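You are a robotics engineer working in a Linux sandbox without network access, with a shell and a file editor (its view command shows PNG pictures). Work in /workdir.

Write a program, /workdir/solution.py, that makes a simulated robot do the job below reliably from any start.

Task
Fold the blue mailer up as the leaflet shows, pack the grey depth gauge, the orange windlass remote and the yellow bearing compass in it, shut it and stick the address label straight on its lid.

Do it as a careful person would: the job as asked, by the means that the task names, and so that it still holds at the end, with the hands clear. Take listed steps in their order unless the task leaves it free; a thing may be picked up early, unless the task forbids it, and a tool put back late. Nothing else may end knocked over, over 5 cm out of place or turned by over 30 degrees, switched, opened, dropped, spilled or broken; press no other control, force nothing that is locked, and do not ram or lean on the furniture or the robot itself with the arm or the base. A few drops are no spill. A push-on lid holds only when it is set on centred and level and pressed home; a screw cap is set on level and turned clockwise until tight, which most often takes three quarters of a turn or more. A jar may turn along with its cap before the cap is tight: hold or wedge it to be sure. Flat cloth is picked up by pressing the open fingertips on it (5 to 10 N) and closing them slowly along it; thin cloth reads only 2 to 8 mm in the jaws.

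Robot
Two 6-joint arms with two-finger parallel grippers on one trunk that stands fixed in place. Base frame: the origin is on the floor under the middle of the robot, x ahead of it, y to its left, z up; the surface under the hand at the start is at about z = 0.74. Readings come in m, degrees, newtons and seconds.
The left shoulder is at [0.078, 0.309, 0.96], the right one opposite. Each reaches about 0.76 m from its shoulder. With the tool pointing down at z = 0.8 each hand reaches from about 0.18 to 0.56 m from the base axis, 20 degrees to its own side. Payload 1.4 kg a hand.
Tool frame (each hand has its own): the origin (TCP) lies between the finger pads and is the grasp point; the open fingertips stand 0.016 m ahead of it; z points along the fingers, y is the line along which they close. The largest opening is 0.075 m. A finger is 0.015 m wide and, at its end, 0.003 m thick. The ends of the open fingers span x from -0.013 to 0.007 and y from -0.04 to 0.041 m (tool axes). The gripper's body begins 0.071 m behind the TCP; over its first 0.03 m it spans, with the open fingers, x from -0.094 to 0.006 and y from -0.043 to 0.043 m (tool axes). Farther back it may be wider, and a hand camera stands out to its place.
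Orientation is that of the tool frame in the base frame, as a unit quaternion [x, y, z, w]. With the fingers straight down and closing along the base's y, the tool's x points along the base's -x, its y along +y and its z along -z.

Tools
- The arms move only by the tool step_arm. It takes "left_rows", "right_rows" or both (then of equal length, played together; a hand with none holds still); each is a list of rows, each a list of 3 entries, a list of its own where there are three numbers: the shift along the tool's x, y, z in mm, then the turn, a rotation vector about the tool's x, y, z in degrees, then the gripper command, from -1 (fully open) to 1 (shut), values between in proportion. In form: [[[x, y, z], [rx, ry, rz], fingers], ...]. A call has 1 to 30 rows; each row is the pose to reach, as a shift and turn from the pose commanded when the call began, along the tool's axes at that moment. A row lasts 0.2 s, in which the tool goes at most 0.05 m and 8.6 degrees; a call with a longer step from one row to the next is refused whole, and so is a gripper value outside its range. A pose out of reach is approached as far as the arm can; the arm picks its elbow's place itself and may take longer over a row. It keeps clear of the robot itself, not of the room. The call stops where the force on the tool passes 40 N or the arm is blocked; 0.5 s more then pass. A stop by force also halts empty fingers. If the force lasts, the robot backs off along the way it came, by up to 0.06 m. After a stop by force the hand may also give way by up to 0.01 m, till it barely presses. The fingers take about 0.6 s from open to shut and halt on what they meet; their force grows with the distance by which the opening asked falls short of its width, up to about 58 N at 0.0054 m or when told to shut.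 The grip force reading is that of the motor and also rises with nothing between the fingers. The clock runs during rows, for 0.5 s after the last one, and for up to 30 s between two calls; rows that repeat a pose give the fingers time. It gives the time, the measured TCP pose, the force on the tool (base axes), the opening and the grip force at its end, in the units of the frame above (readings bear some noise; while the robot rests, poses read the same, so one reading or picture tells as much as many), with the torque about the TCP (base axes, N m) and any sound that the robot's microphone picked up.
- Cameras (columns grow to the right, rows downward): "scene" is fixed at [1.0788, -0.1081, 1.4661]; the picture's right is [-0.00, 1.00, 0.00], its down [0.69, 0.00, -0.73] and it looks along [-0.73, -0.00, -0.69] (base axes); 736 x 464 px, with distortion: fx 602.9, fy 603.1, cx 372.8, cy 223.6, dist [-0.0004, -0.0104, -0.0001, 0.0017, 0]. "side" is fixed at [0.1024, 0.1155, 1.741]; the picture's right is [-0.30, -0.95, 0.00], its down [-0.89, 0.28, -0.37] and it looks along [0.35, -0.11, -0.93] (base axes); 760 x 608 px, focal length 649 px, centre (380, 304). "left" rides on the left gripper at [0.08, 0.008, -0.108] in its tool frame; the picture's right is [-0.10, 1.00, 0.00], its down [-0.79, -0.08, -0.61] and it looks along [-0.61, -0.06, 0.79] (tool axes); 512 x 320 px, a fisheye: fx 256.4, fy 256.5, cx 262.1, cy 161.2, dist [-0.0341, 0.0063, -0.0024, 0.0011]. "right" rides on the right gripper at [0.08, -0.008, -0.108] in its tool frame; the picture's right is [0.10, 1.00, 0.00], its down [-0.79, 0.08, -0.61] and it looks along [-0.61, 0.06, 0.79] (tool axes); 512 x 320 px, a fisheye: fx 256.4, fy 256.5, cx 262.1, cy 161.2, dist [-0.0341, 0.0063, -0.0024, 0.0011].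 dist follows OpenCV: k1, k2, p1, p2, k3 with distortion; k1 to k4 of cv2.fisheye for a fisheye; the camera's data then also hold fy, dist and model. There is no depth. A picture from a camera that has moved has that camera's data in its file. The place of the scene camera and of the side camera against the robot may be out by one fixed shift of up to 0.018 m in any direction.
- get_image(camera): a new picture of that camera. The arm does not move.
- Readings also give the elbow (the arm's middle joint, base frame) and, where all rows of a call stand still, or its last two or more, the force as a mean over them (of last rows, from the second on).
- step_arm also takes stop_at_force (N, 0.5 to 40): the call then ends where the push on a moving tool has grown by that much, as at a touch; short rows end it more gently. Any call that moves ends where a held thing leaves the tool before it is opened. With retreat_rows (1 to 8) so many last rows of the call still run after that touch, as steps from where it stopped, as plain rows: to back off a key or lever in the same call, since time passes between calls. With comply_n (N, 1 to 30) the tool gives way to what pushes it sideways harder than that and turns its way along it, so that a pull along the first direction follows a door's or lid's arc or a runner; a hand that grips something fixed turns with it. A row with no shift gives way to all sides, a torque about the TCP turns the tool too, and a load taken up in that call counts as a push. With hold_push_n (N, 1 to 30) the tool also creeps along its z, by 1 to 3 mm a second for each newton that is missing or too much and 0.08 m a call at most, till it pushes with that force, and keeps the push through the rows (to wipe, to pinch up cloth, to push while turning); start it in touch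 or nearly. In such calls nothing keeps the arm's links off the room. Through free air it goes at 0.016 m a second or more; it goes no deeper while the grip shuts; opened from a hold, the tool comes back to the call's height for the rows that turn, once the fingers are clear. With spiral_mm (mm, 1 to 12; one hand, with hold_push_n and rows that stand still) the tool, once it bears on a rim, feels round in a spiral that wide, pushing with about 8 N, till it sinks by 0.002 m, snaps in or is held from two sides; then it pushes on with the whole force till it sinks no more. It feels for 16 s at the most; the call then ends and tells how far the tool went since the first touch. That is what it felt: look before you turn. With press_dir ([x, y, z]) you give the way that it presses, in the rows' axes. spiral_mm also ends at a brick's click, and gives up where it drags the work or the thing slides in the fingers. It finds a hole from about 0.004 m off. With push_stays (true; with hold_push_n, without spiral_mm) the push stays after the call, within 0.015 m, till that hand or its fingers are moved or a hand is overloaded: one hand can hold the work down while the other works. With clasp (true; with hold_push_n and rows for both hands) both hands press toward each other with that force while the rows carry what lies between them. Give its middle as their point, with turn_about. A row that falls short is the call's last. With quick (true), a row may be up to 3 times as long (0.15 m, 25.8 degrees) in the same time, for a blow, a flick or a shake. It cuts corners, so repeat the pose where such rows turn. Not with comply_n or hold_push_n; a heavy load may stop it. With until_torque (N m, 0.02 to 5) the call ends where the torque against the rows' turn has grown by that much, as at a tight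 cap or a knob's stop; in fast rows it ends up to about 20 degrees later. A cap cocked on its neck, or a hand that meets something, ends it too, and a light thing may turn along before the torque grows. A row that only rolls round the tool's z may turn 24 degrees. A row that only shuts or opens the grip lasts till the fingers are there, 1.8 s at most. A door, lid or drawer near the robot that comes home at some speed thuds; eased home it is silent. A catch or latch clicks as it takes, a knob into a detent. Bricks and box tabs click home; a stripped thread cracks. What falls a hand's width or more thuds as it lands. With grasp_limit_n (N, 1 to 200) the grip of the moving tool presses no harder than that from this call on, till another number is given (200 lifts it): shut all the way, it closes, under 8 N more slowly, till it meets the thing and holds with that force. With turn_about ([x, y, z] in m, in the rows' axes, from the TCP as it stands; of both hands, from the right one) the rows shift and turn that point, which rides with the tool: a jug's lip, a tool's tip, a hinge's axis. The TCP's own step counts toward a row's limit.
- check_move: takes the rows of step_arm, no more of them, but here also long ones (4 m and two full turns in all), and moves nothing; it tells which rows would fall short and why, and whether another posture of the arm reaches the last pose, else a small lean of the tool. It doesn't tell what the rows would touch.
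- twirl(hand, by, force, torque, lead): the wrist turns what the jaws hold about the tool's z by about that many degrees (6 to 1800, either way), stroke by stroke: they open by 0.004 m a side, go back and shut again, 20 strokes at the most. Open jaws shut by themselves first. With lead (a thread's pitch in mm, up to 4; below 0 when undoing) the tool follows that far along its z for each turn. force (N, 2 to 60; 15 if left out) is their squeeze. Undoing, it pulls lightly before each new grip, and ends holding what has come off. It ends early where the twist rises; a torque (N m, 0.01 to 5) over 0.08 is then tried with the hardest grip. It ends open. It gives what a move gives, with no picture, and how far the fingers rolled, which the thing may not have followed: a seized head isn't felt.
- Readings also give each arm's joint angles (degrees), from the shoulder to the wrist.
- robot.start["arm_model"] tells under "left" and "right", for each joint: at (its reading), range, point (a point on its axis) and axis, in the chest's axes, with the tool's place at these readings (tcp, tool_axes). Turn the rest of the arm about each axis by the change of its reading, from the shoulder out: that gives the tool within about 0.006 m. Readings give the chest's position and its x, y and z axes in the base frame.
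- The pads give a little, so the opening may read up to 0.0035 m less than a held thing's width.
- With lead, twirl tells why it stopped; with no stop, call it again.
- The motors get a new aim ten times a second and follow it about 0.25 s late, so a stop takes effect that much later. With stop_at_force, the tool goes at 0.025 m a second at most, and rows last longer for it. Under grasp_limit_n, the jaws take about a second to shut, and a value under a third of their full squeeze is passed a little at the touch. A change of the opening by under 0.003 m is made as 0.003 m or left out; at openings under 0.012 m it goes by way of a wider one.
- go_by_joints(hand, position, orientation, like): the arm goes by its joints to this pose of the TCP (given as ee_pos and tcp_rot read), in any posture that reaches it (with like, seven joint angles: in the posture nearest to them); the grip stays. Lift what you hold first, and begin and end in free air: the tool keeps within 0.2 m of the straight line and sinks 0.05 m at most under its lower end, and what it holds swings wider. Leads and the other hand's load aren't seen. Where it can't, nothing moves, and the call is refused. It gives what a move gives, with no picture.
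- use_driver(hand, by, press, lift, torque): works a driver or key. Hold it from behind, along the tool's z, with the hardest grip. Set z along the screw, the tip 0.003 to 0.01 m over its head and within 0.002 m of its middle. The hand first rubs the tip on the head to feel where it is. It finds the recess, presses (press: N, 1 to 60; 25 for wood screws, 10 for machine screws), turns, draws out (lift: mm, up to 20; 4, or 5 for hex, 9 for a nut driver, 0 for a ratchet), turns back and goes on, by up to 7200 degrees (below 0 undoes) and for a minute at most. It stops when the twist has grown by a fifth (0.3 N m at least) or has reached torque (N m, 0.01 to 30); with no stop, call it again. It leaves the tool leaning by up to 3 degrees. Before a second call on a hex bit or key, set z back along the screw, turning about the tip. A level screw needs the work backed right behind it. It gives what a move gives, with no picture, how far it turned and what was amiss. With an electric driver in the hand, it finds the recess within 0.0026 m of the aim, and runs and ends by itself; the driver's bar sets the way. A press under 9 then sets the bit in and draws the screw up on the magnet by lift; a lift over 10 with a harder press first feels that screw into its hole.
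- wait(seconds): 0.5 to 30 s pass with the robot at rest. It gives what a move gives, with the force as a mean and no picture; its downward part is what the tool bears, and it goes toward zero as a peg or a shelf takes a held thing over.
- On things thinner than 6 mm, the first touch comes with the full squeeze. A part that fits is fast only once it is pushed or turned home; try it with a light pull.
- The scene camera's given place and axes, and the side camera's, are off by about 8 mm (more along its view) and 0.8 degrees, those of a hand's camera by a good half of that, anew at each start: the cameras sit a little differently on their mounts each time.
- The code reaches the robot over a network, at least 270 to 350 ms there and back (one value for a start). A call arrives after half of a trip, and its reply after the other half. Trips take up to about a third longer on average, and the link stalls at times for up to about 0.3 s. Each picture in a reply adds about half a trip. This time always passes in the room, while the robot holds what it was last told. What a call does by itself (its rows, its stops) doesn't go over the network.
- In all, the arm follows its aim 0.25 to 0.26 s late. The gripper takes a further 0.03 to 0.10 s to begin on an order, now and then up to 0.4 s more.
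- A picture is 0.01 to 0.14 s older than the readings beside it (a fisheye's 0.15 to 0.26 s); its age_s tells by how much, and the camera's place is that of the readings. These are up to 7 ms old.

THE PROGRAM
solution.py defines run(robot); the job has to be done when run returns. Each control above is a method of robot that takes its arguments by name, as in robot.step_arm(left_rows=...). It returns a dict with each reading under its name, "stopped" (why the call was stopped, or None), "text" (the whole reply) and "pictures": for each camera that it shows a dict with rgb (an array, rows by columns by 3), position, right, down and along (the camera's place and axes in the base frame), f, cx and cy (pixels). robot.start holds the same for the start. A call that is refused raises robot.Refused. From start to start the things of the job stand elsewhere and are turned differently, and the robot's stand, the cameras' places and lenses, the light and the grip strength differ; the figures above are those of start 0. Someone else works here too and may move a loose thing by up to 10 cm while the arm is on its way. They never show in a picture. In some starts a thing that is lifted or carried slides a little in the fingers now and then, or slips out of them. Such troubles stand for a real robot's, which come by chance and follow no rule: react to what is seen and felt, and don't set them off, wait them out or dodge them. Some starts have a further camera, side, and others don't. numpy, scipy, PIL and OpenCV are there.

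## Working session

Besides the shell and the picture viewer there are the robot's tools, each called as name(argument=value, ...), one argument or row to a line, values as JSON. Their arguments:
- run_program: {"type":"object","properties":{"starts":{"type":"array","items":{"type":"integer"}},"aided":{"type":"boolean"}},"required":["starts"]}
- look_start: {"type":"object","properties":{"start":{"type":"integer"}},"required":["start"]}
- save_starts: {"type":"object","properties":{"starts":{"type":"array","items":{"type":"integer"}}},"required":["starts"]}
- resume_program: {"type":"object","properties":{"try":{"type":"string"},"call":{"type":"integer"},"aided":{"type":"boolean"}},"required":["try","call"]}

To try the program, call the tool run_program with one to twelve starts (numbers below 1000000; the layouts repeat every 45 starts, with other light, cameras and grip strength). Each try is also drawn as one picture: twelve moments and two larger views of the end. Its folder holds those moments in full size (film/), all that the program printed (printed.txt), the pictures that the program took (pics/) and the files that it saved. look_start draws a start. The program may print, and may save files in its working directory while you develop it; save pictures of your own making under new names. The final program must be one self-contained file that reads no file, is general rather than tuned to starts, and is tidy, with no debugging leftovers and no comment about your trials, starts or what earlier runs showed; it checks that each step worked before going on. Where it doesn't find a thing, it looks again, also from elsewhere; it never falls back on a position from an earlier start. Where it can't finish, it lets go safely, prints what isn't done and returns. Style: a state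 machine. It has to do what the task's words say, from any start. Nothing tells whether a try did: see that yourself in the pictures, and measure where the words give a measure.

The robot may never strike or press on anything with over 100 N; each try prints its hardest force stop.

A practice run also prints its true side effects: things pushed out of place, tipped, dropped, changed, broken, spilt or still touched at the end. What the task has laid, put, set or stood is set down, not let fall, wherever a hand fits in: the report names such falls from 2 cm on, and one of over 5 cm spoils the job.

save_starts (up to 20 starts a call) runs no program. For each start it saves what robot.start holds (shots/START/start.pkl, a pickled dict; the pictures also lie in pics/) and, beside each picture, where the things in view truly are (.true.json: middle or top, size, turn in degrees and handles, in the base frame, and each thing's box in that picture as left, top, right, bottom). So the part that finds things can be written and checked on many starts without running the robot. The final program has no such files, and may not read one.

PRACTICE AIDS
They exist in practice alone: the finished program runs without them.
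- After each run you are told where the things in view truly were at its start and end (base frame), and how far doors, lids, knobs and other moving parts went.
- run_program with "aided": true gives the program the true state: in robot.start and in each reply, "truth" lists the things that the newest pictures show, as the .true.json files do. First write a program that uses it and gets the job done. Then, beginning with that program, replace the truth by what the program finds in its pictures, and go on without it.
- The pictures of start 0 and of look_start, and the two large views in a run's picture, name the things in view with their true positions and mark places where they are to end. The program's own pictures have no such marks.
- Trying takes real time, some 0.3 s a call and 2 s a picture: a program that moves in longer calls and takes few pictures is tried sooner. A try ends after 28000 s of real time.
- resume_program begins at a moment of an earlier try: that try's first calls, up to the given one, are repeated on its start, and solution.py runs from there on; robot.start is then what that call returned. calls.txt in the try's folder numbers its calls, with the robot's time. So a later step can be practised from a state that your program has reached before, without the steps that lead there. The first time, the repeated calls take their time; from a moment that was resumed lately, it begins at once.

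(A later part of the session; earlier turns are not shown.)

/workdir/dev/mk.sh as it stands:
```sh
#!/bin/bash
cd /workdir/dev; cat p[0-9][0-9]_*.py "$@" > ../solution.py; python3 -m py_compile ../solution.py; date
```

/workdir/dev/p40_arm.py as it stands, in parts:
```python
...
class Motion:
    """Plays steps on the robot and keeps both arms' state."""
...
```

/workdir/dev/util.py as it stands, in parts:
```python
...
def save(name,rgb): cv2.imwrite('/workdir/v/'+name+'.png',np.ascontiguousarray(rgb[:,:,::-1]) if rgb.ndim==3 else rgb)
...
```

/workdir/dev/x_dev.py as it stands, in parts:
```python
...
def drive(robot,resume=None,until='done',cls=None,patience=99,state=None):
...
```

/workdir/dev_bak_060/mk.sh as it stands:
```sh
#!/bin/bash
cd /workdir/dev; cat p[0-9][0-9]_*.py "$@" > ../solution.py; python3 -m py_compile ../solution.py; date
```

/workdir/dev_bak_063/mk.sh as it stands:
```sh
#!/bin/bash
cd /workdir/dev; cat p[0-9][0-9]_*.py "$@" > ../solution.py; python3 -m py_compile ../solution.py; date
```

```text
truly, at the end (base frame, m): blue mailer middle [0.37, -0.051, 0.741], turned -93.0 degrees; grey depth gauge middle [0.384, 0.002, 0.752], turned -6.0 degrees; blue mailer inside top [0.374, -0.051, 0.743], turned -93.0 degrees; orange windlass remote middle [0.379, -0.057, 0.752], turned -2.0 degrees; yellow bearing compass middle [0.373, -0.112, 0.752], turned -140.0 degrees; address label middle [0.368, -0.071, 0.808], turned -93.0 degrees; label feeder middle [0.486, -0.409, 0.777], turned -108.0 degrees; blue mailer right wall top middle [0.365, -0.151, 0.809], turned to 80.5 degrees (shut 90.0, open 0.0); blue mailer right outer wall middle [0.365, -0.154, 0.775], turned to 89.7 degrees (shut 90.0, open 0.0); blue mailer right front ear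 middle [0.33, -0.149, 0.774], turned to 89.6 degrees (shut 90.0, open 0.0); blue mailer right inner wall middle [0.365, -0.147, 0.777], turned to 98.8 degrees (shut 90.0, open 0.0); blue mailer right lid wing middle [0.366, -0.142, 0.781], turned to 91.8 degrees (shut 90.0, open 0.0); blue mailer right back ear middle [0.398, -0.152, 0.773], turned to 89.6 degrees (shut 90.0, open 0.0); teal crew t-shirt middle [0.572, 0.406, 0.774], its own corners (two of the hem, then the upper outer ends) [[0.538, 0.295, 0.751], [0.629, 0.401, 0.746], [0.615, 0.414, 0.758], [0.498, 0.367, 0.745]], the middle of its top edge [0.601, 0.469, 0.749], 19% lying open; white washing basket middle [0.58, 0.398, 0.77], turned 0.0 degrees; instrument board middle [0.504, 0.171, 0.744], turned -92.0 degrees
truly, parts that move: blue mailer right back ear turns from 90 (shut) to 0 (open) degrees: 0 at the start, 0 to 147.4 on the way, 89.6 at the end; blue mailer right outer wall turns from 90 (shut) to 0 (open) degrees: 0 at the start, 0 to 90.4 on the way, 89.7 at the end; blue mailer back wall turns from 90 (shut) to 0 (open) degrees: -0 at the start, -0 to 91.1 on the way, 91.1 at the end; blue mailer right wall top turns from 90 (shut) to 0 (open) degrees: 0 at the start, -0.5 to 99.4 on the way, 80.5 at the end; blue mailer right inner wall turns from 90 (shut) to 0 (open) degrees: 0 at the start, 0 to 110.1 on the way, 98.8 at the end; blue mailer right front ear turns from 90 (shut) to 0 (open) degrees: -0 at the start, -32.5 to 146.3 on the way, 89.6 at the end; blue mailer right lid wing turns from 90 (shut) to 0 (open) degrees: 0 at the start, -0.8 to 155.5 on the way, 91.8 at the end; blue mailer front wall turns from 90 (shut) to 0 (open) degrees: 0 at the start, 0 to 148 on the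 way, 89.3 at the end
Setback at "fold the ears": there is no room for the hands
The mailer is folded, packed, shut and labelled.

start 111: the program ran to its end; ended at 2416 s after 1031 calls; force stops 0; side effects: none; picture: runs/076_start111/film.png
truly, at the start (base frame, m): blue mailer middle [0.245, -0.031, 0.741], turned -91.0 degrees; grey depth gauge middle [0.511, 0.26, 0.758], turned -102.0 degrees; blue mailer inside top [0.249, -0.031, 0.743], turned -91.0 degrees; orange windlass remote middle [0.422, 0.274, 0.758], turned -95.0 degrees; yellow bearing compass middle [0.338, 0.288, 0.758], turned -99.0 degrees; address label middle [0.42, -0.355, 0.815], turned -107.0 degrees; blue mailer right back ear middle [0.335, -0.16, 0.741], turned to 0.0 degrees (shut 90.0, open 0.0); blue mailer back wall middle [0.34, -0.033, 0.741], turned to -0.0 degrees (shut 90.0, open 0.0); blue mailer right outer wall middle [0.241, -0.168, 0.741], turned to 0.0 degrees (shut 90.0, open 0.0); blue mailer right lid wing middle [0.431, -0.152, 0.741], turned to 0.0 degrees (shut 90.0, open 0.0); blue mailer right wall top middle [0.241, -0.204, 0.741], turned to 0.0 degrees (shut 90.0, open 0.0); blue mailer lid middle [0.433, -0.035, 0.741], turned to -0.0 degrees (shut 90.0, open 0.0); blue mailer right inner wall middle [0.24, -0.241, 0.741], turned to 0.0 degrees (shut 90.0, open 0.0); blue mailer right front ear middle [0.148, -0.156, 0.741], turned to -0.0 degrees (shut 90.0, open 0.0); blue mailer front wall middle [0.15, -0.028, 0.741], turned to 0.0 degrees (shut 90.0, open 0.0); blue mailer left back ear middle [0.341, 0.095, 0.741], turned to 0.0 degrees (shut 90.0, open 0.0)
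truly, at the end (base frame, m): blue mailer middle [0.364, 0.024, 0.741], turned -93.0 degrees; grey depth gauge middle [0.382, 0.075, 0.752], turned 174.0 degrees; blue mailer inside top [0.368, 0.023, 0.743], turned -93.0 degrees; orange windlass remote middle [0.363, 0.023, 0.752], turned -4.0 degrees; yellow bearing compass middle [0.368, -0.027, 0.752], turned 98.0 degrees; address label middle [0.358, 0.001, 0.808], turned -93.0 degrees; label feeder middle [0.457, -0.366, 0.777], turned -107.0 degrees; instrument board middle [0.427, 0.274, 0.744], turned -99.0 degrees; blue mailer left wall top middle [0.369, 0.124, 0.809], turned to 83.4 degrees (shut 90.0, open 0.0); blue mailer left front ear middle [0.334, 0.125, 0.774], turned to 89.5 degrees (shut 90.0, open 0.0); blue mailer left outer wall middle [0.369, 0.127, 0.775], turned to 89.6 degrees (shut 90.0, open 0.0); blue mailer left inner wall middle [0.368, 0.12, 0.776], turned to 95.9 degrees (shut 90.0, open 0.0); blue mailer left lid wing middle [0.369, 0.115, 0.781], turned to 92.0 degrees (shut 90.0, open 0.0); blue mailer left back ear middle [0.402, 0.122, 0.773], turned to 89.6 degrees (shut 90.0, open 0.0); blue mailer right wall top middle [0.359, -0.076, 0.809], turned to 80.1 degrees (shut 90.0, open 0.0); teal crew t-shirt middle [0.522, 0.506, 0.774], its own corners (two of the hem, then the upper outer ends) [[0.488, 0.395, 0.751], [0.579, 0.501, 0.746], [0.565, 0.514, 0.758], [0.448, 0.467, 0.745]], the middle of its top edge [0.551, 0.569, 0.749], 19% lying open
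truly, parts that move: blue mailer right back ear turns from 90 (shut) to 0 (open) degrees: 0 at the start, 0 to 147.8 on the way, 89.6 at the end; blue mailer back wall turns from 90 (shut) to 0 (open) degrees: -0 at the start, -0.3 to 91.1 on the way, 91.1 at the end; blue mailer right outer wall turns from 90 (shut) to 0 (open) degrees: 0 at the start, -0.1 to 90.4 on the way, 89.7 at the end; blue mailer right lid wing turns from 90 (shut) to 0 (open) degrees: 0 at the start, 0 to 156.2 on the way, 89.2 at the end; blue mailer right wall top turns from 90 (shut) to 0 (open) degrees: 0 at the start, -0.2 to 99.5 on the way, 80.1 at the end; blue mailer lid turns from 90 (shut) to 0 (open) degrees: -0 at the start, -6.2 to 91.1 on the way, 91.1 at the end; blue mailer right inner wall turns from 90 (shut) to 0 (open) degrees: 0 at the start, 0 to 108.7 on the way, 99.2 at the end; blue mailer right front ear turns from 90 (shut) to 0 (open) degrees: -0 at the start, -12.7 to 146.9 on the way, 89.6 at the end
The mailer is folded, packed, shut and labelled.
```

View /workdir/runs/076_start101/film.png

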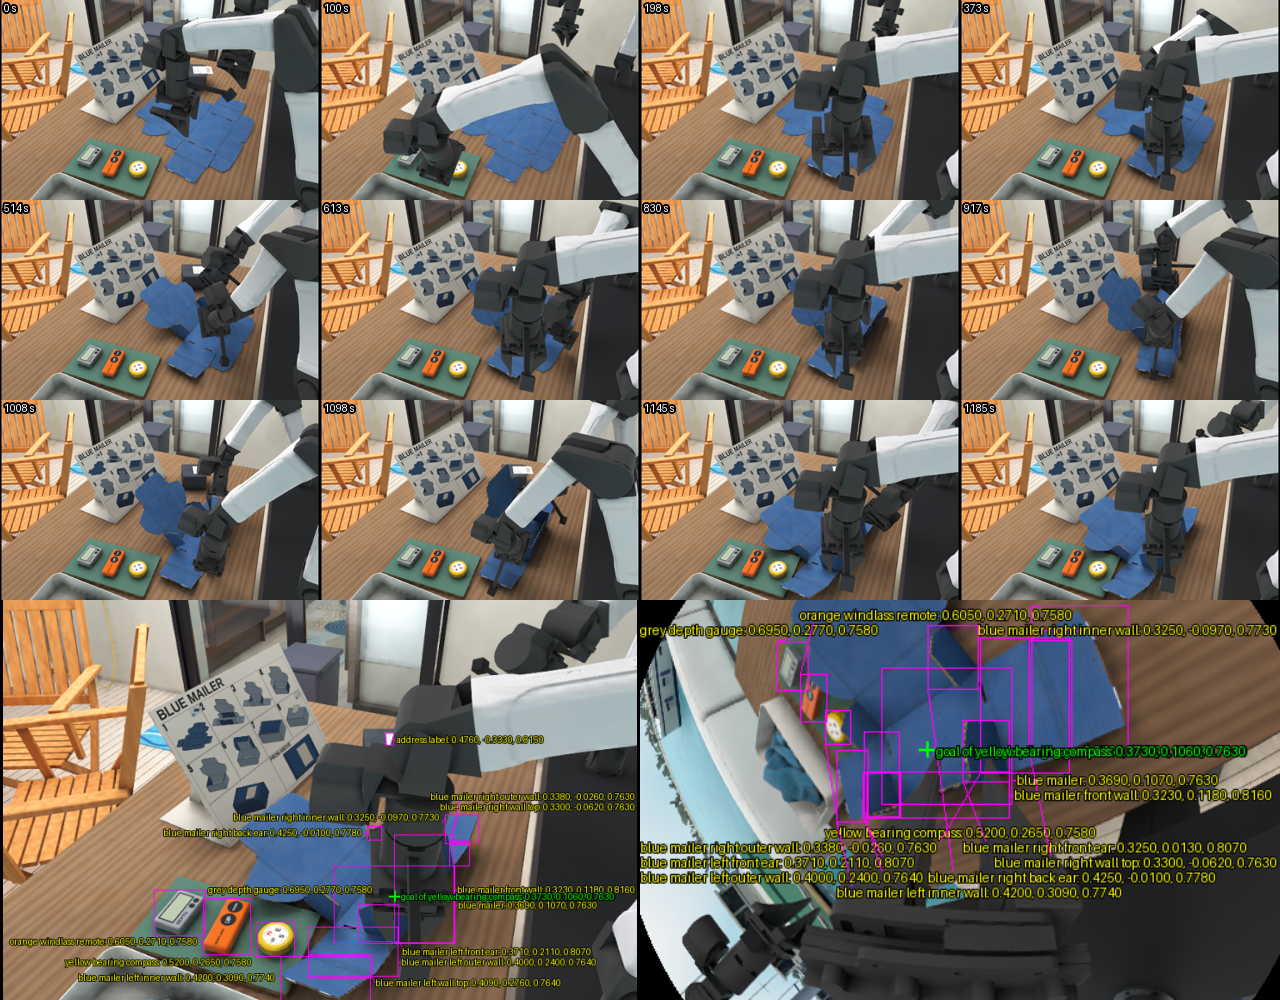

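```bash
cd /workdir/runs/076_start101; ls; ls pics | tail -40 | grep png | tr '\n' ' '; tail -70 calls.txt | cut -c1-170; df -h /workdir | tail -1
```

```text
calls.txt
film
film.png
pics
printed.txt
solution.py
464_scene.png 466_left.png 470_left.png 471_scene.png 478_right.png 479_scene.png 490_left.png 491_scene.png 497_right.png 498_scene.png 501_right.png 502_scene.png 506_right.png 507_scene.png 512_left.png 513_scene.png 518_right.png 519_scene.png 522_right.png 523_scene.png 421 1007.7 s get_image
422 1008.2 s get_image
423 1009.7 s step_arm
424 1011.7 s step_arm
425 1014.5 s step_arm
426 1021.0 s step_arm
427 1031.8 s wait
428 1036.3 s step_arm
429 1037.9 s step_arm
430 1038.2 s get_image
431 1038.8 s get_image
432 1045.7 s step_arm
433 1046.0 s get_image
434 1064.0 s step_arm
435 1066.8 s step_arm
436 1067.9 s step_arm
437 1068.2 s get_image
438 1068.7 s get_image
439 1070.1 s step_arm
440 1071.2 s step_arm
441 1073.0 s step_arm
442 1074.2 s step_arm
443 1076.3 s step_arm
444 1080.2 s step_arm
445 1080.5 s get_image
446 1081.0 s get_image
447 1082.5 s step_arm
448 1083.5 s step_arm
449 1084.7 s step_arm
450 1085.8 s step_arm
451 1088.0 s step_arm
452 1090.5 s step_arm
453 1091.7 s step_arm
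454 1094.2 s step_arm
455 1095.4 s step_arm
456 1097.1 s step_arm
457 1097.4 s get_image
458 1098.0 s get_image
459 1101.3 s step_arm
460 1104.5 s step_arm
461 1106.7 s step_arm
462 1111.4 s step_arm
463 1115.3 s step_arm
464 1115.6 s get_image
465 1116.2 s get_image
466 1122.2 s step_arm
467 1126.9 s step_arm
468 1127.2 s get_image
469 1127.7 s get_image
470 1137.0 s step_arm
471 1139.1 s step_arm
472 1143.7 s step_arm
473 1144.0 s get_image
474 1144.5 s get_image
475 1149.6 s step_arm
476 1153.9 s step_arm
477 1155.3 s step_arm
478 1158.8 s step_arm
479 1159.1 s get_image
480 1159.6 s get_image
481 1164.3 s step_arm
482 1167.7 s step_arm
483 1169.0 s step_arm
484 1173.0 s step_arm
485 1173.4 s get_image
486 1173.9 s get_image
487 1180.1 s step_arm
488 1183.3 s step_arm
489 1183.7 s get_image
490 1184.3 s get_image
/dev/vda        252G  4.3G   77G   6% /
```

```bash
cd /workdir/runs/076_start101; ls pics/*.png | tail -20 | xargs -n1 basename | tr '\n' ' '; python3 - <<'EOF'
from PIL import Image
import glob
F=sorted(glob.glob('pics/*.png'),key=lambda f:int(f.split('/')[1].split('_')[0]))[-16:-4]
W,H=512,322
im=Image.new('RGB',(4*W,3*H))
from PIL import ImageDraw
for k,f in enumerate(F):
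    a=Image.open(f).convert('RGB').resize((W,H)); ImageDraw.Draw(a).text((4,4),f,fill=(255,255,0)); im.paste(a,((k%4)*W,(k//4)*H))
im.save('/tmp/a.png')
EOF
```

```text
464_scene.png 466_left.png 470_left.png 471_scene.png 478_right.png 479_scene.png 490_left.png 491_scene.png 497_right.png 498_scene.png 501_right.png 502_scene.png 506_right.png 507_scene.png 512_left.png 513_scene.png 518_right.png 519_scene.png 522_right.png 523_scene.png 
```

View /tmp/a.png

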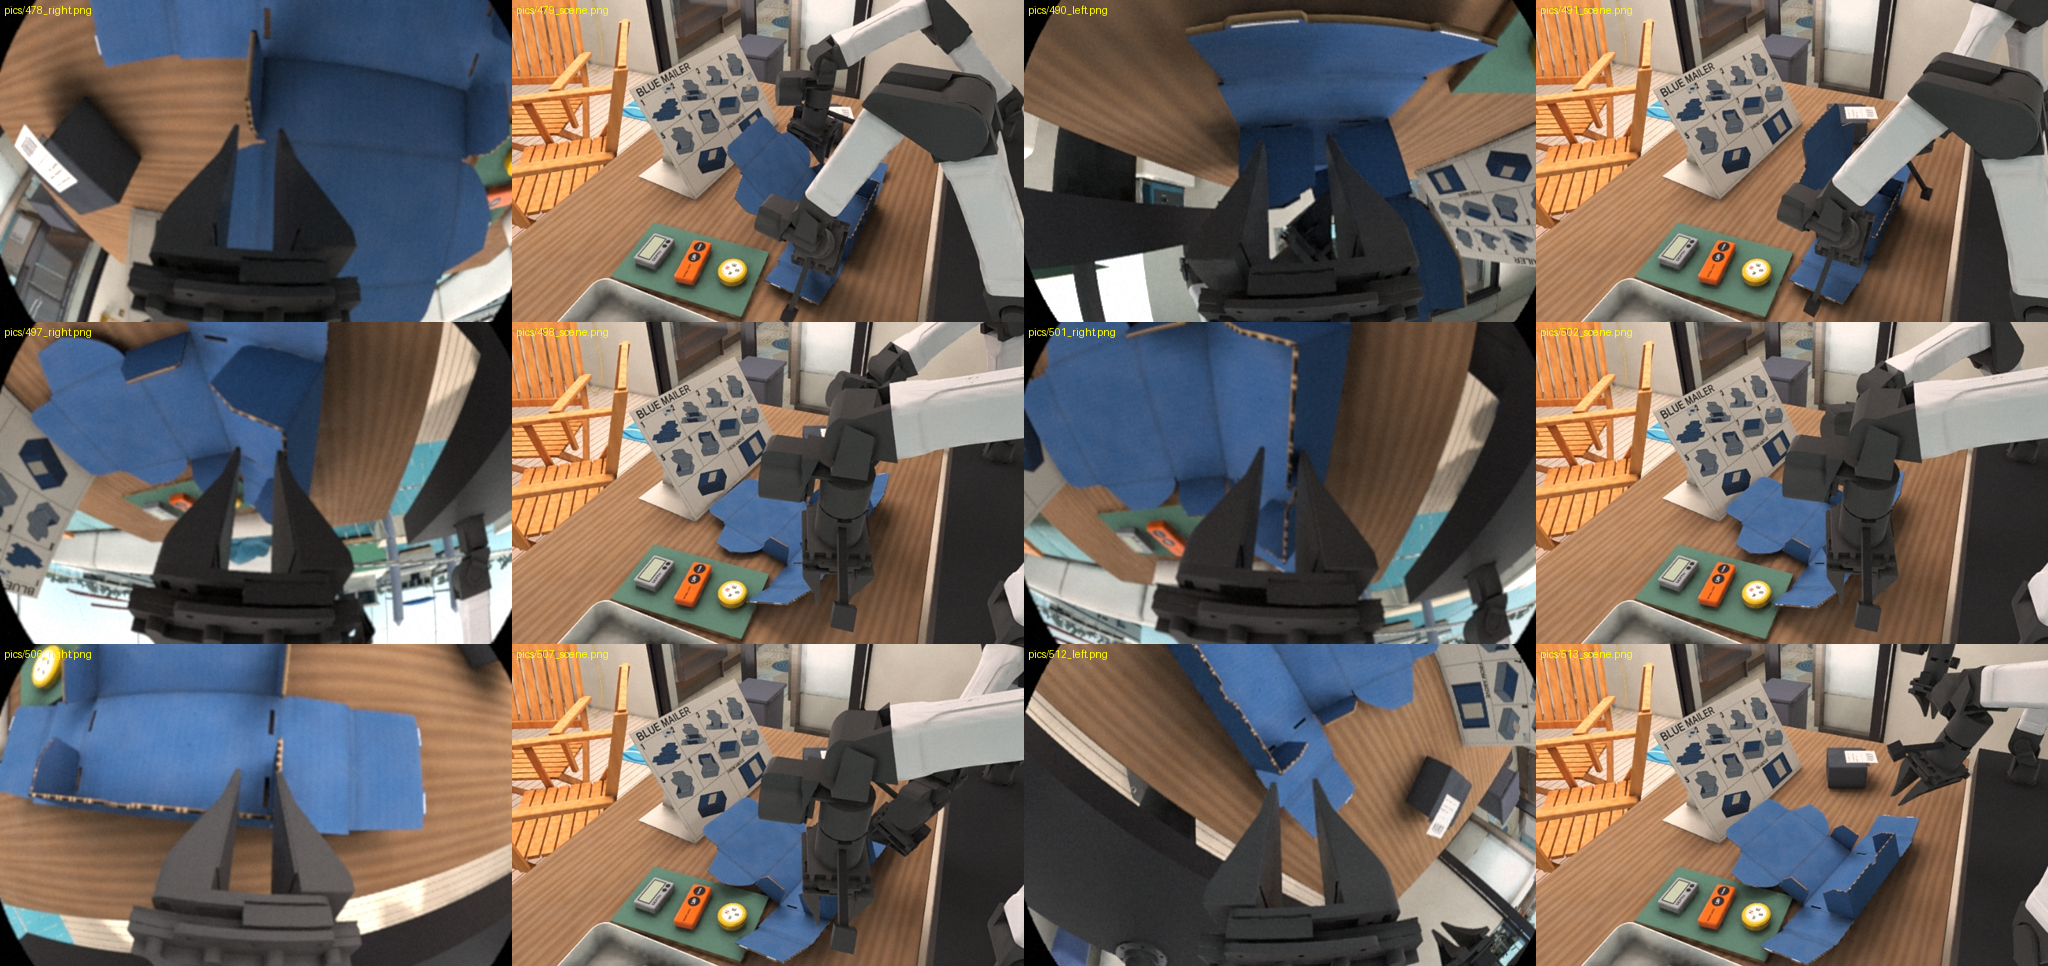

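```bash
cd /workdir/runs/076_start103; cat > /workdir/dev/mo.py <<'EOF'
# mo.py run a b [cols] : montage of pictures numbered a..b
from PIL import Image, ImageDraw
import glob,sys
d='/workdir/runs/'+sys.argv[1]; num=lambda f:int(f.split('/')[-1].split('_')[0])
F=[f for f in sorted(glob.glob(d+'/pics/*.png'),key=num) if int(sys.argv[2])<=num(f)<=int(sys.argv[3])]
if len(sys.argv)>5: F=[f for f in F if any(c in f.split('/')[-1] for c in sys.argv[5].split(','))]
n=int(sys.argv[4]) if len(sys.argv)>4 else 4; W,H=480,302
im=Image.new('RGB',(n*W,-(-len(F)//n)*H))
for k,f in enumerate(F):
    a=Image.open(f).convert('RGB').resize((W,H)); ImageDraw.Draw(a).text((4,4),f.split('/')[-1],fill=(255,255,0)); im.paste(a,((k%n)*W,(k//n)*H))
im.save('/tmp/a.png'); print(len(F))
EOF
ls pics/*.png | xargs -n1 basename | sort -n | tail -44 | tr '\n' ' '
```

```text
881_right.png 882_scene.png 889_left.png 890_scene.png 899_left.png 900_scene.png 903_right.png 904_scene.png 914_left.png 915_scene.png 927_left.png 928_scene.png 934_right.png 935_scene.png 945_left.png 946_scene.png 979_left.png 981_right.png 988_right.png 989_scene.png 996_left.png 997_scene.png 1026_left.png 1028_right.png 1030_left.png 1032_right.png 1036_right.png 1037_scene.png 1038_left.png 1039_scene.png 1041_left.png 1043_right.png 1050_right.png 1051_scene.png 1059_left.png 1060_scene.png 1093_left.png 1095_right.png 1097_left.png 1099_right.png 1104_left.png 1105_scene.png 1106_left.png 1107_scene.png 
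```

View /workdir/runs/076_start103/film.png

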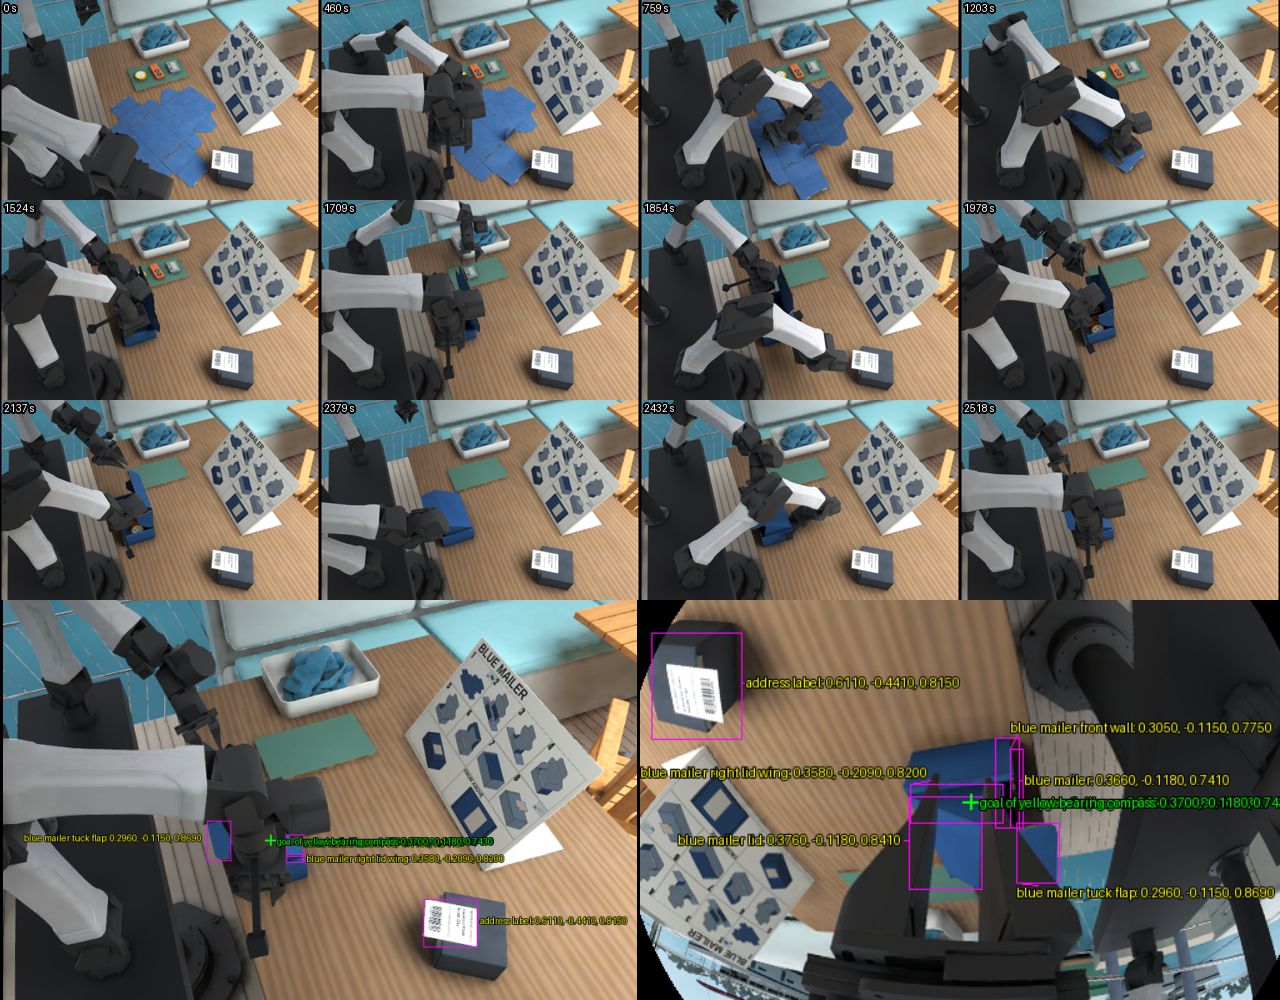

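```bash
cd /workdir/dev; python3 mo.py 076_start103 934 1107 5 left,right; grep -n "" /workdir/runs/076_start103/printed.txt | tail; sed -n '/^def shut/,/^def backstop/p' p56_lid.py
```

```text
22
1:Setback at "fold the front": stopped in row 5 (right hand): the force on the tool passed its limit at 40 N (the readings are from after the stop); the commanded pose is now the measured one
2:Setback at "open the lid": there is no room for the hands
3:Setback at "open the lid": there is no room for the hands
4:Stopped at "open the lid". Not done: shut the lid, stick the label on.
def shut(mailer, along, reach, first_tilt, lean, flip):
    """One fingertip on the tuck tips the lid over. With the other one on the lid, reach from its front, it then bends
    the tuck in and leads it behind the front wall, and that other one presses the lid home."""
    flip, rest, start, touch = sign(flip), mailer.folds['tuck'], mailer.folds['lid'], ['tuck', 'lid']
    over = np.clip(start + 1, 50, 56)
    states = bending(mailer, {'lid': np.clip(start + 0.5, 20, 56), 'tuck': rest + 9}, {'lid': over, 'tuck': rest + 15},
                     *({'lid': min(over + k, 56), 'tuck': max(angle, rest + 16)} for k, angle in enumerate((76, 88, 98, 107, 115), 1)),
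                     {'lid': 59}, {'lid': 63, 'tuck': 114}, {'lid': 67, 'tuck': 111})
    count = sum(state.folds['tuck'] < rest + 15.5 for state in states)

    def tips(state, clear=0.0):
        lid = Flap(state, 'lid')
        return Flap(state, 'tuck').point(along, TUCK_LEVER, -CARD / 2 - clear), lid.point(along, lid.length - reach, -CARD / 2 - clear)

    def jaws(state):
        chord = np.subtract(*tips(state)) @ mailer.place[:3, :3]
        return np.degrees(np.arctan2(-chord[..., 2], -chord[..., 0])), size(chord)

    def held(tilt, opening, point, finger):
        rotation = mailer.place[:3, :3] @ turn(Y, -tilt) @ leaning(90 * flip, 0, lean)
        return tool_at(rotation, point, vector(corner(lean), finger * flip * (opening / 2 + 0.0005), TIP))

    def tipping(state, clear=0.0):
        share = (state.folds['lid'] - start) / (over - start) if start < 40 else 1
        tilt, opening = jaws(states[count - 1] if start < 40 else state)
        contact, opening = tips(state, clear + 0.002 * (1 - share))[0], 0.02 + share * (opening - 0.02)
        force = 2.0 * (clear == 0) * Flap(state, 'tuck').axes[:, 2]
        return Step(held(first_tilt + share * (tilt - 3 - first_tilt), opening, contact, 1), opening, force, contact, state, touch)

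    def leading(state):
        (front, rear), (tilt, opening), lid, tuck = tips(state), jaws(state), Flap(state, 'lid'), Flap(state, 'tuck')
        bend = 0.9 * state.efforts['tuck'] * tuck.moment / TUCK_LEVER * tuck.axes[:, 2]
        closing = cross(front - lid.point(along, 0), bend) @ -lid.axes[:, 1]
        bear = scaled(lid.axes[:, 2], np.maximum(state.efforts['lid'] * lid.moment - closing, 0) / (lid.length - reach))
        return Step(held(tilt, opening, front, 1), opening, bend + bear, front, state, touch, opening - 0.0005, cross(rear - front, bear))

    def pressing(angle, tilt, opening, force, clear=0.0):
        state = mailer.folded({'lid': angle, 'tuck': 176 - 0.95 * angle})
        contact = tips(state, clear)[1]
        return Step(held(tilt, opening, contact, -1), opening, force * Flap(state, 'lid').axes[:, 2], contact, state, touch)

    tilt, opening = jaws(states[-1])
    return Manoeuvre(
        liking=-(lean / 60) ** 2 - (along / 0.05) ** 2 - (first_tilt / 60) ** 2 - ((reach - 0.035) / 0.03) ** 2, snug=0.3,
        hover=[tipping(mailer, 0.02)], enter=[tipping(mailer, 0.004)], tip=[tipping(state) for state in states[:count]],
        lead=[leading(state) for state in states[count:]],
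        press=[pressing(68, tilt - 8, opening + 0.008, 3), pressing(70, 18, 0.066, 3), pressing(80, 10, 0.07, 4), pressing(91, 4, 0.07, 5)],
        leave=[pressing(90, 4, 0.07, 0, clear) for clear in (0.003, 0.035)])


def press_home(mailer, along, *angles):
    """Presses a lid down with the shut fingers, its tuck being already behind the front wall."""
    def step(angle, force=0.0, clear=0.0):
        state = mailer.folded({'lid': angle, 'tuck': 176 - 0.95 * angle})
        lid = Flap(state, 'lid')
        contact = lid.point(along, lid.length - 0.025, -CARD / 2 - clear)
        return Step(tool_at(leaning(*angles), contact), 0, -force * Z, contact, state, ['lid', 'tuck'])

    start = mailer.folds['lid']
    return Manoeuvre(
        liking=-leaning(*angles)[..., 2, 2] - (along / 0.05) ** 2, hover=[step(start, 0, 0.02)],
        press=[step(start, 0, 0.002)] + [step(angle, 7) for angle in np.linspace(start, 91, 4)],
        leave=[step(90, 0, 0.003), step(90, 0, 0.035)])


def backstop(states, along, *angles):
```

View /tmp/a.png

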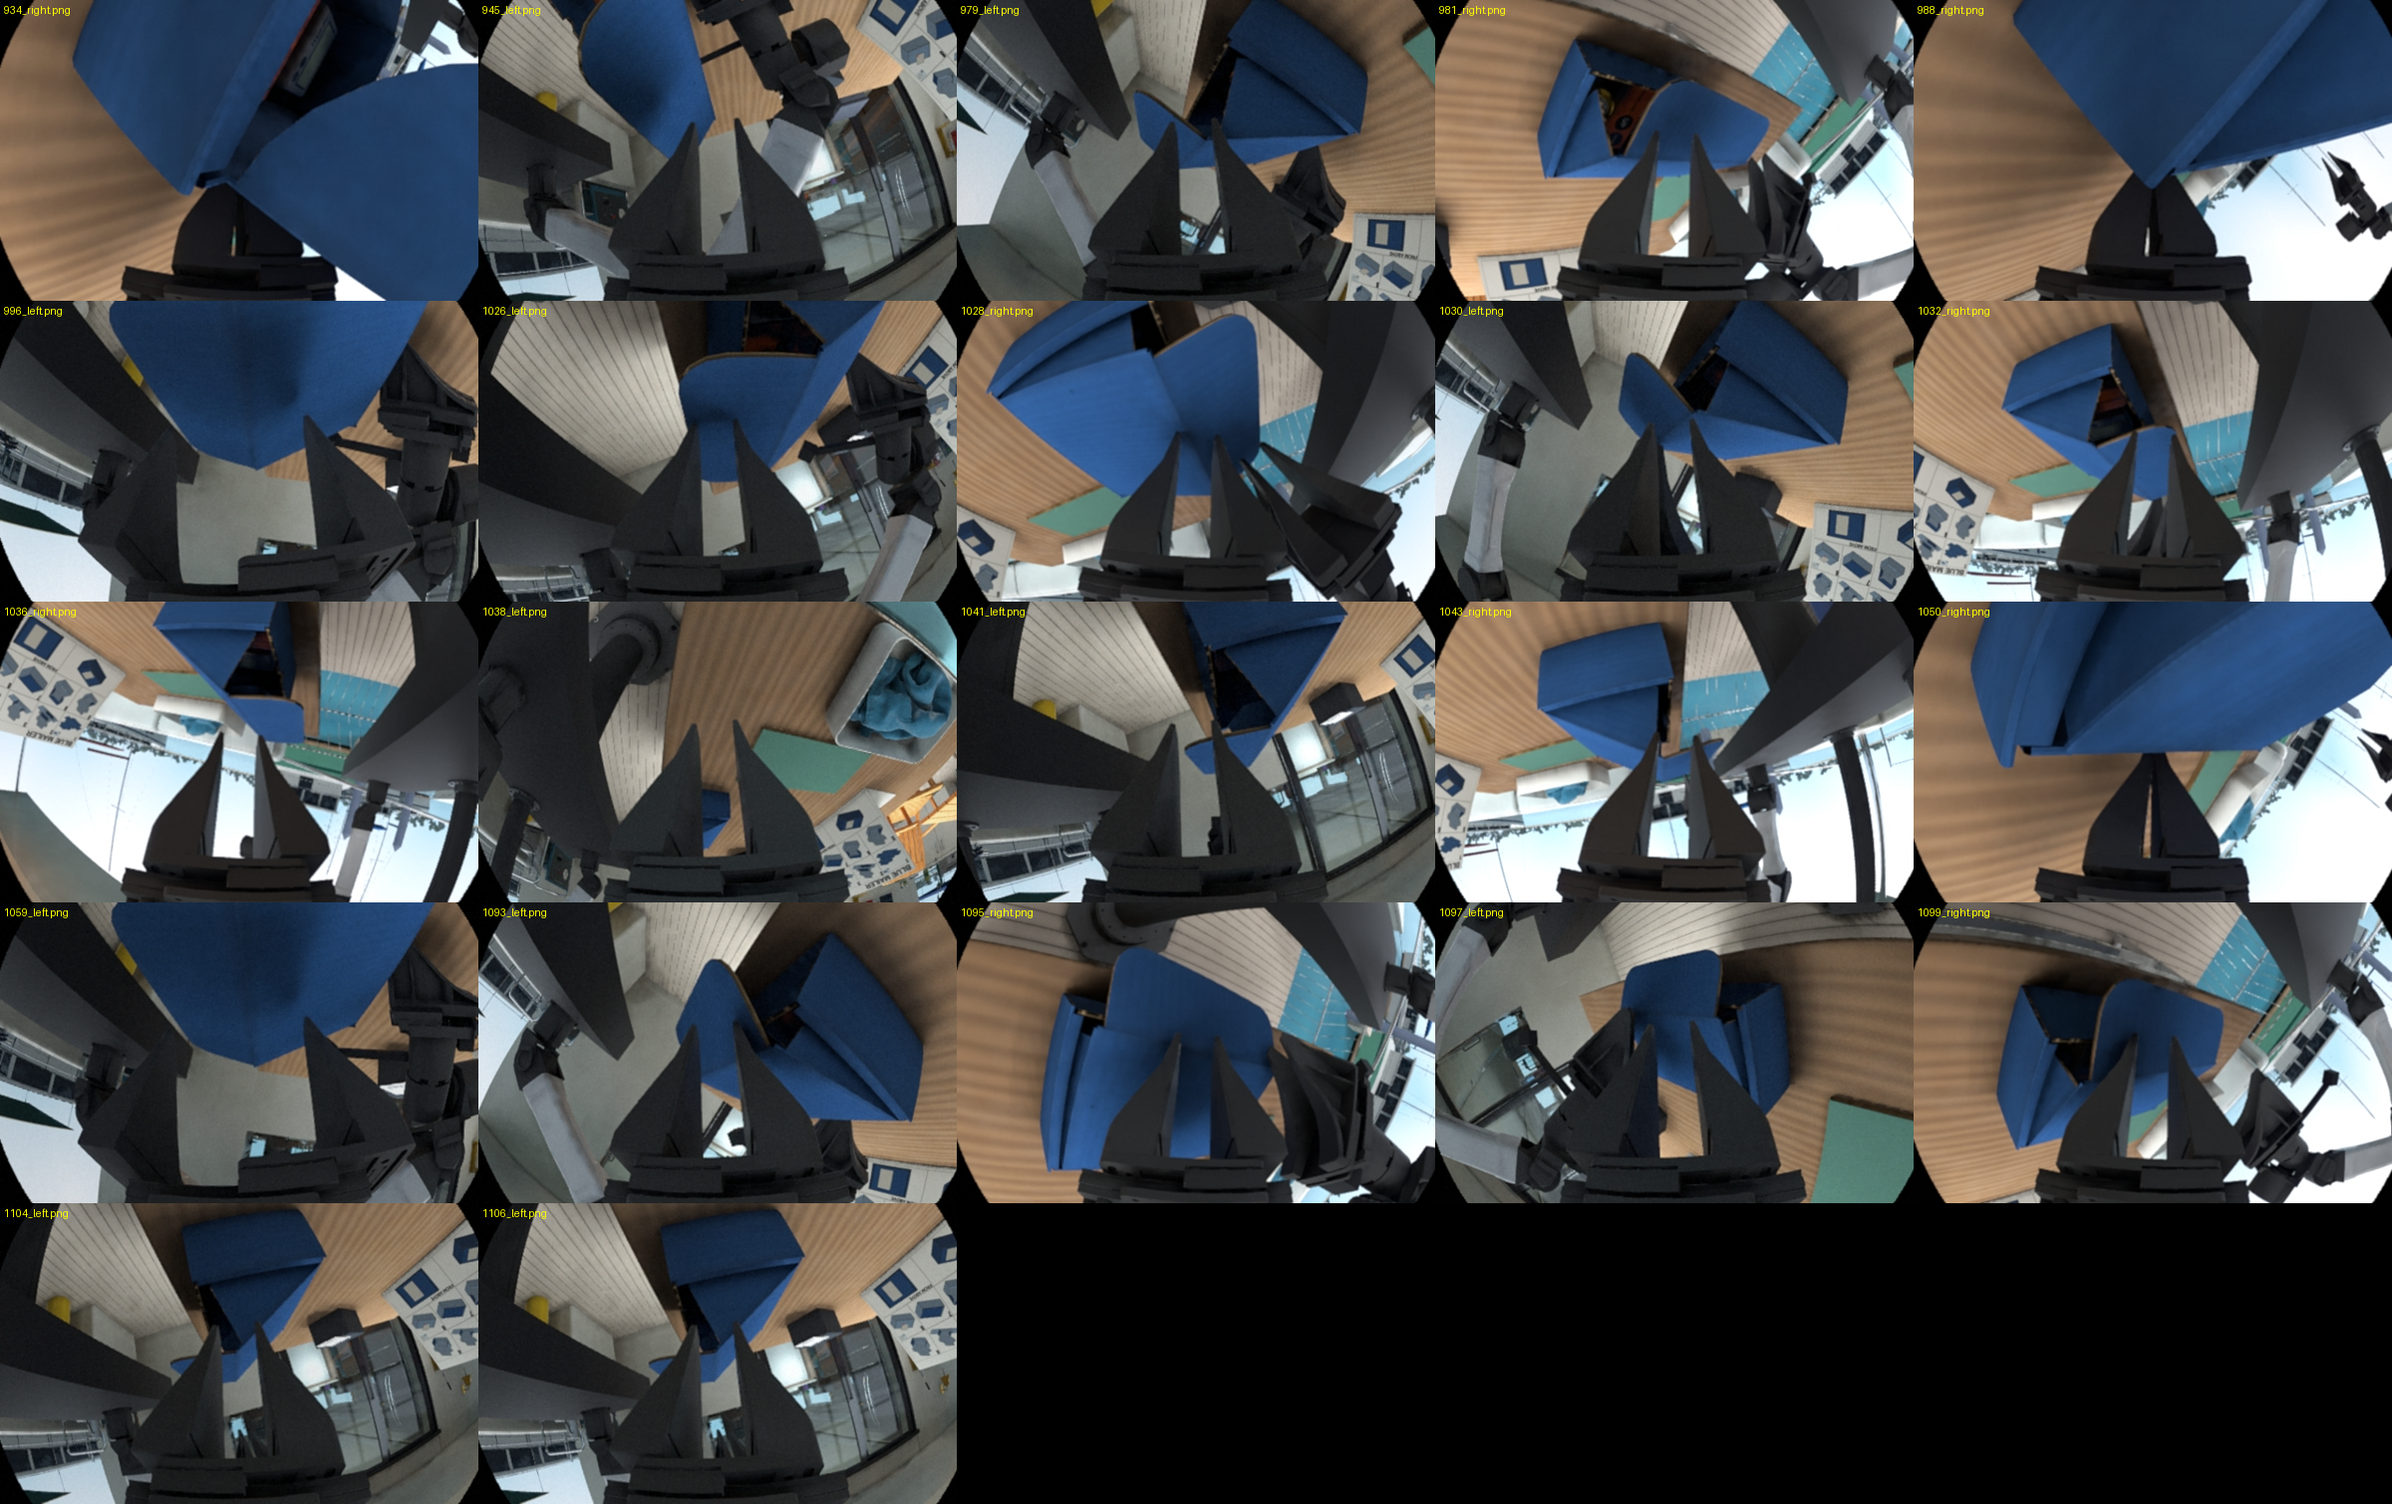

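```bash
cd /workdir/dev; cat > e45.py <<'EOF'
PEEKED={'shut_lid','hoist_back'}
Motion.wait=_wait
def run(robot): drive(robot,patience=6)
EOF
./mk.sh x_dev.py e45.py
```

```text
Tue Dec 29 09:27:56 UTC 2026
```

run_program(
  starts=[101,103],
  aided=true,
)

```text
start 101: the program ran to its end; ended at 2344 s after 1036 calls; force stops 0; side effects: none; picture: runs/077_start101/film.png
truly, at the start (base frame, m): blue mailer middle [0.35, -0.015, 0.741], turned -101.0 degrees; grey depth gauge middle [0.694, 0.277, 0.758], turned -89.0 degrees; blue mailer inside top [0.354, -0.016, 0.743], turned -101.0 degrees; orange windlass remote middle [0.605, 0.27, 0.758], turned -82.0 degrees; yellow bearing compass middle [0.52, 0.264, 0.758], turned -86.0 degrees; address label middle [0.476, -0.333, 0.815], turned -68.0 degrees; blue mailer left inner wall middle [0.39, 0.191, 0.741], turned to 0.0 degrees (shut 90.0, open 0.0); blue mailer left wall top middle [0.383, 0.155, 0.741], turned to 0.0 degrees (shut 90.0, open 0.0); blue mailer left outer wall middle [0.376, 0.119, 0.741], turned to 0.0 degrees (shut 90.0, open 0.0); blue mailer front wall middle [0.257, 0.003, 0.741], turned to 0.0 degrees (shut 90.0, open 0.0); blue mailer left front ear middle [0.283, 0.128, 0.741], turned to -0.0 degrees (shut 90.0, open 0.0); blue mailer right front ear middle [0.233, -0.122, 0.741], turned to -0.0 degrees (shut 90.0, open 0.0); blue mailer left back ear middle [0.466, 0.092, 0.741], turned to 0.0 degrees (shut 90.0, open 0.0); blue mailer right outer wall middle [0.324, -0.15, 0.741], turned to 0.0 degrees (shut 90.0, open 0.0); blue mailer right wall top middle [0.316, -0.186, 0.741], turned to 0.0 degrees (shut 90.0, open 0.0); blue mailer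 back wall middle [0.443, -0.034, 0.741], turned to -0.0 degrees (shut 90.0, open 0.0)
truly, at the end (base frame, m): address label middle [0.334, -0.021, 0.808], turned -96.0 degrees; label feeder middle [0.511, -0.318, 0.777], turned -68.0 degrees; blue mailer left wall top middle [0.345, 0.104, 0.809], turned to 84.8 degrees (shut 90.0, open 0.0); blue mailer right wall top middle [0.323, -0.095, 0.809], turned to 80.1 degrees (shut 90.0, open 0.0); blue mailer left outer wall middle [0.345, 0.108, 0.775], turned to 89.6 degrees (shut 90.0, open 0.0); blue mailer left inner wall middle [0.345, 0.101, 0.776], turned to 94.6 degrees (shut 90.0, open 0.0); blue mailer left lid wing middle [0.345, 0.096, 0.781], turned to 91.1 degrees (shut 90.0, open 0.0); blue mailer right outer wall middle [0.322, -0.098, 0.775], turned to 89.7 degrees (shut 90.0, open 0.0); blue mailer right inner wall middle [0.323, -0.091, 0.777], turned to 99.2 degrees (shut 90.0, open 0.0); teal crew t-shirt middle [0.572, 0.506, 0.774], its own corners (two of the hem, then the upper outer ends) [[0.538, 0.395, 0.751], [0.629, 0.501, 0.746], [0.615, 0.514, 0.758], [0.498, 0.467, 0.745]], the middle of its top edge [0.601, 0.569, 0.749], 19% lying open; white washing basket middle [0.58, 0.498, 0.77], turned 0.0 degrees; instrument board middle [0.608, 0.27, 0.744], turned -86.0 degrees; blue mailer lid middle [0.334, 0.005, 0.806], turned to 91.1 degrees (shut 90.0, open 0.0); blue mailer front wall middle [0.272, 0.012, 0.775], turned to 89.2 degrees (shut 90.0, open 0.0); blue mailer tuck flap middle [0.275, 0.011, 0.774], turned to 88.6 degrees (shut 90.0, open 0.0); blue mailer back wall middle [0.394, -0.002, 0.775], turned to 91.1 degrees (shut 90.0, open 0.0)
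truly, parts that move: blue mailer left inner wall turns from 90 (shut) to 0 (open) degrees: 0 at the start, 0 to 109.1 on the way, 94.6 at the end; blue mailer left wall top turns from 90 (shut) to 0 (open) degrees: 0 at the start, -0.3 to 99 on the way, 84.8 at the end; blue mailer left outer wall turns from 90 (shut) to 0 (open) degrees: 0 at the start, -0.1 to 90.4 on the way, 89.6 at the end; blue mailer front wall turns from 90 (shut) to 0 (open) degrees: 0 at the start, 0 to 144.1 on the way, 89.2 at the end; blue mailer left front ear turns from 90 (shut) to 0 (open) degrees: -0 at the start, -21.3 to 146.3 on the way, 89.5 at the end; blue mailer right front ear turns from 90 (shut) to 0 (open) degrees: -0 at the start, -8.9 to 146.9 on the way, 89.6 at the end; blue mailer left back ear turns from 90 (shut) to 0 (open) degrees: 0 at the start, 0 to 147.4 on the way, 89.6 at the end; blue mailer right outer wall turns from 90 (shut) to 0 (open) degrees: 0 at the start, 0 to 90.4 on the way, 89.7 at the end
END done 1036 t2344 cpu574 Linner=95 Ltop=85 Rtop=80 lid=91 Rinner=99
618 fetch an item: the orange windlass remote is not where it was
726 fetch an item: stopped in row 8 (left hand): the arm was blocked (hand on something o

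start 103: the program ran to its end; ended at 2507 s after 1101 calls; force stops 0; side effects: none; picture: runs/077_start103/film.png
truly, at the start (base frame, m): blue mailer middle [0.437, -0.214, 0.741], turned -68.0 degrees; grey depth gauge middle [0.661, 0.117, 0.758], turned -94.0 degrees; blue mailer inside top [0.44, -0.212, 0.743], turned -68.0 degrees; orange windlass remote middle [0.571, 0.118, 0.758], turned -87.0 degrees; yellow bearing compass middle [0.486, 0.12, 0.758], turned -91.0 degrees; address label middle [0.611, -0.441, 0.815], turned -124.0 degrees; blue mailer right front ear middle [0.398, -0.367, 0.741], turned to -0.0 degrees (shut 90.0, open 0.0); blue mailer front wall middle [0.349, -0.25, 0.741], turned to 0.0 degrees (shut 90.0, open 0.0); blue mailer right wall top middle [0.502, -0.375, 0.741], turned to 0.0 degrees (shut 90.0, open 0.0); blue mailer right inner wall middle [0.516, -0.408, 0.741], turned to 0.0 degrees (shut 90.0, open 0.0); blue mailer right outer wall middle [0.488, -0.341, 0.741], turned to 0.0 degrees (shut 90.0, open 0.0); teal crew t-shirt middle [0.672, 0.356, 0.774], its own corners (two of the hem, then the upper outer ends) [[0.638, 0.245, 0.751], [0.729, 0.351, 0.746], [0.715, 0.364, 0.758], [0.598, 0.317, 0.745]], the middle of its top edge [0.701, 0.419, 0.749], 19% lying open; white washing basket middle [0.68, 0.348, 0.77], turned 0.0 degrees
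truly, at the end (base frame, m): blue mailer middle [0.35, -0.114, 0.741], turned -91.0 degrees; grey depth gauge middle [0.358, -0.062, 0.752], turned -176.0 degrees; blue mailer inside top [0.354, -0.114, 0.743], turned -91.0 degrees; orange windlass remote middle [0.355, -0.124, 0.752], turned -1.0 degrees; yellow bearing compass middle [0.357, -0.174, 0.752], turned -112.0 degrees; address label middle [0.345, -0.135, 0.808], turned -91.0 degrees; blue mailer right wall top middle [0.348, -0.214, 0.809], turned to 82.5 degrees (shut 90.0, open 0.0); blue mailer right outer wall middle [0.348, -0.217, 0.775], turned to 89.6 degrees (shut 90.0, open 0.0); blue mailer right front ear middle [0.314, -0.213, 0.774], turned to 89.6 degrees (shut 90.0, open 0.0); blue mailer right lid wing middle [0.349, -0.206, 0.781], turned to 91.0 degrees (shut 90.0, open 0.0); blue mailer right inner wall middle [0.349, -0.21, 0.776], turned to 96.9 degrees (shut 90.0, open 0.0); blue mailer right back ear middle [0.382, -0.215, 0.773], turned to 89.6 degrees (shut 90.0, open 0.0); blue mailer lid middle [0.351, -0.114, 0.806], turned to 91.2 degrees (shut 90.0, open 0.0); blue mailer front wall middle [0.288, -0.113, 0.775], turned to 89.4 degrees (shut 90.0, open 0.0); blue mailer tuck flap middle [0.291, -0.113, 0.774], turned to 88.4 degrees (shut 90.0, open 0.0); blue mailer back wall middle [0.411, -0.115, 0.775], turned to 91.0 degrees (shut 90.0, open 0.0)
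truly, parts that move: blue mailer right front ear turns from 90 (shut) to 0 (open) degrees: -0 at the start, -33.3 to 147 on the way, 89.6 at the end; blue mailer front wall turns from 90 (shut) to 0 (open) degrees: 0 at the start, 0 to 148.3 on the way, 89.4 at the end; blue mailer right wall top turns from 90 (shut) to 0 (open) degrees: 0 at the start, -0.2 to 99.5 on the way, 82.5 at the end; blue mailer right inner wall turns from 90 (shut) to 0 (open) degrees: 0 at the start, 0 to 103.6 on the way, 96.9 at the end; blue mailer right outer wall turns from 90 (shut) to 0 (open) degrees: 0 at the start, -0.8 to 90.4 on the way, 89.6 at the end; blue mailer left inner wall turns from 90 (shut) to 0 (open) degrees: 0 at the start, 0 to 99.2 on the way, 97.8 at the end; blue mailer left front ear turns from 90 (shut) to 0 (open) degrees: -0 at the start, -32.9 to 147.1 on the way, 89.6 at the end; blue mailer left wall top turns from 90 (shut) to 0 (open) degrees: 0 at the start, -0.4 to 99.5 on the way, 81.5 at the end
END done 1101 t2507 cpu629 Rtop=82 Rinner=97 Linner=98 Ltop=82 Lwing=92 lid=91 tuck=88
77 crease the flaps: stopped in row 16 (right hand): the arm was blocked (hand on something
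776 fetch an item: stopped in row 1 (left hand): the arm was blocked (hand on something o
```

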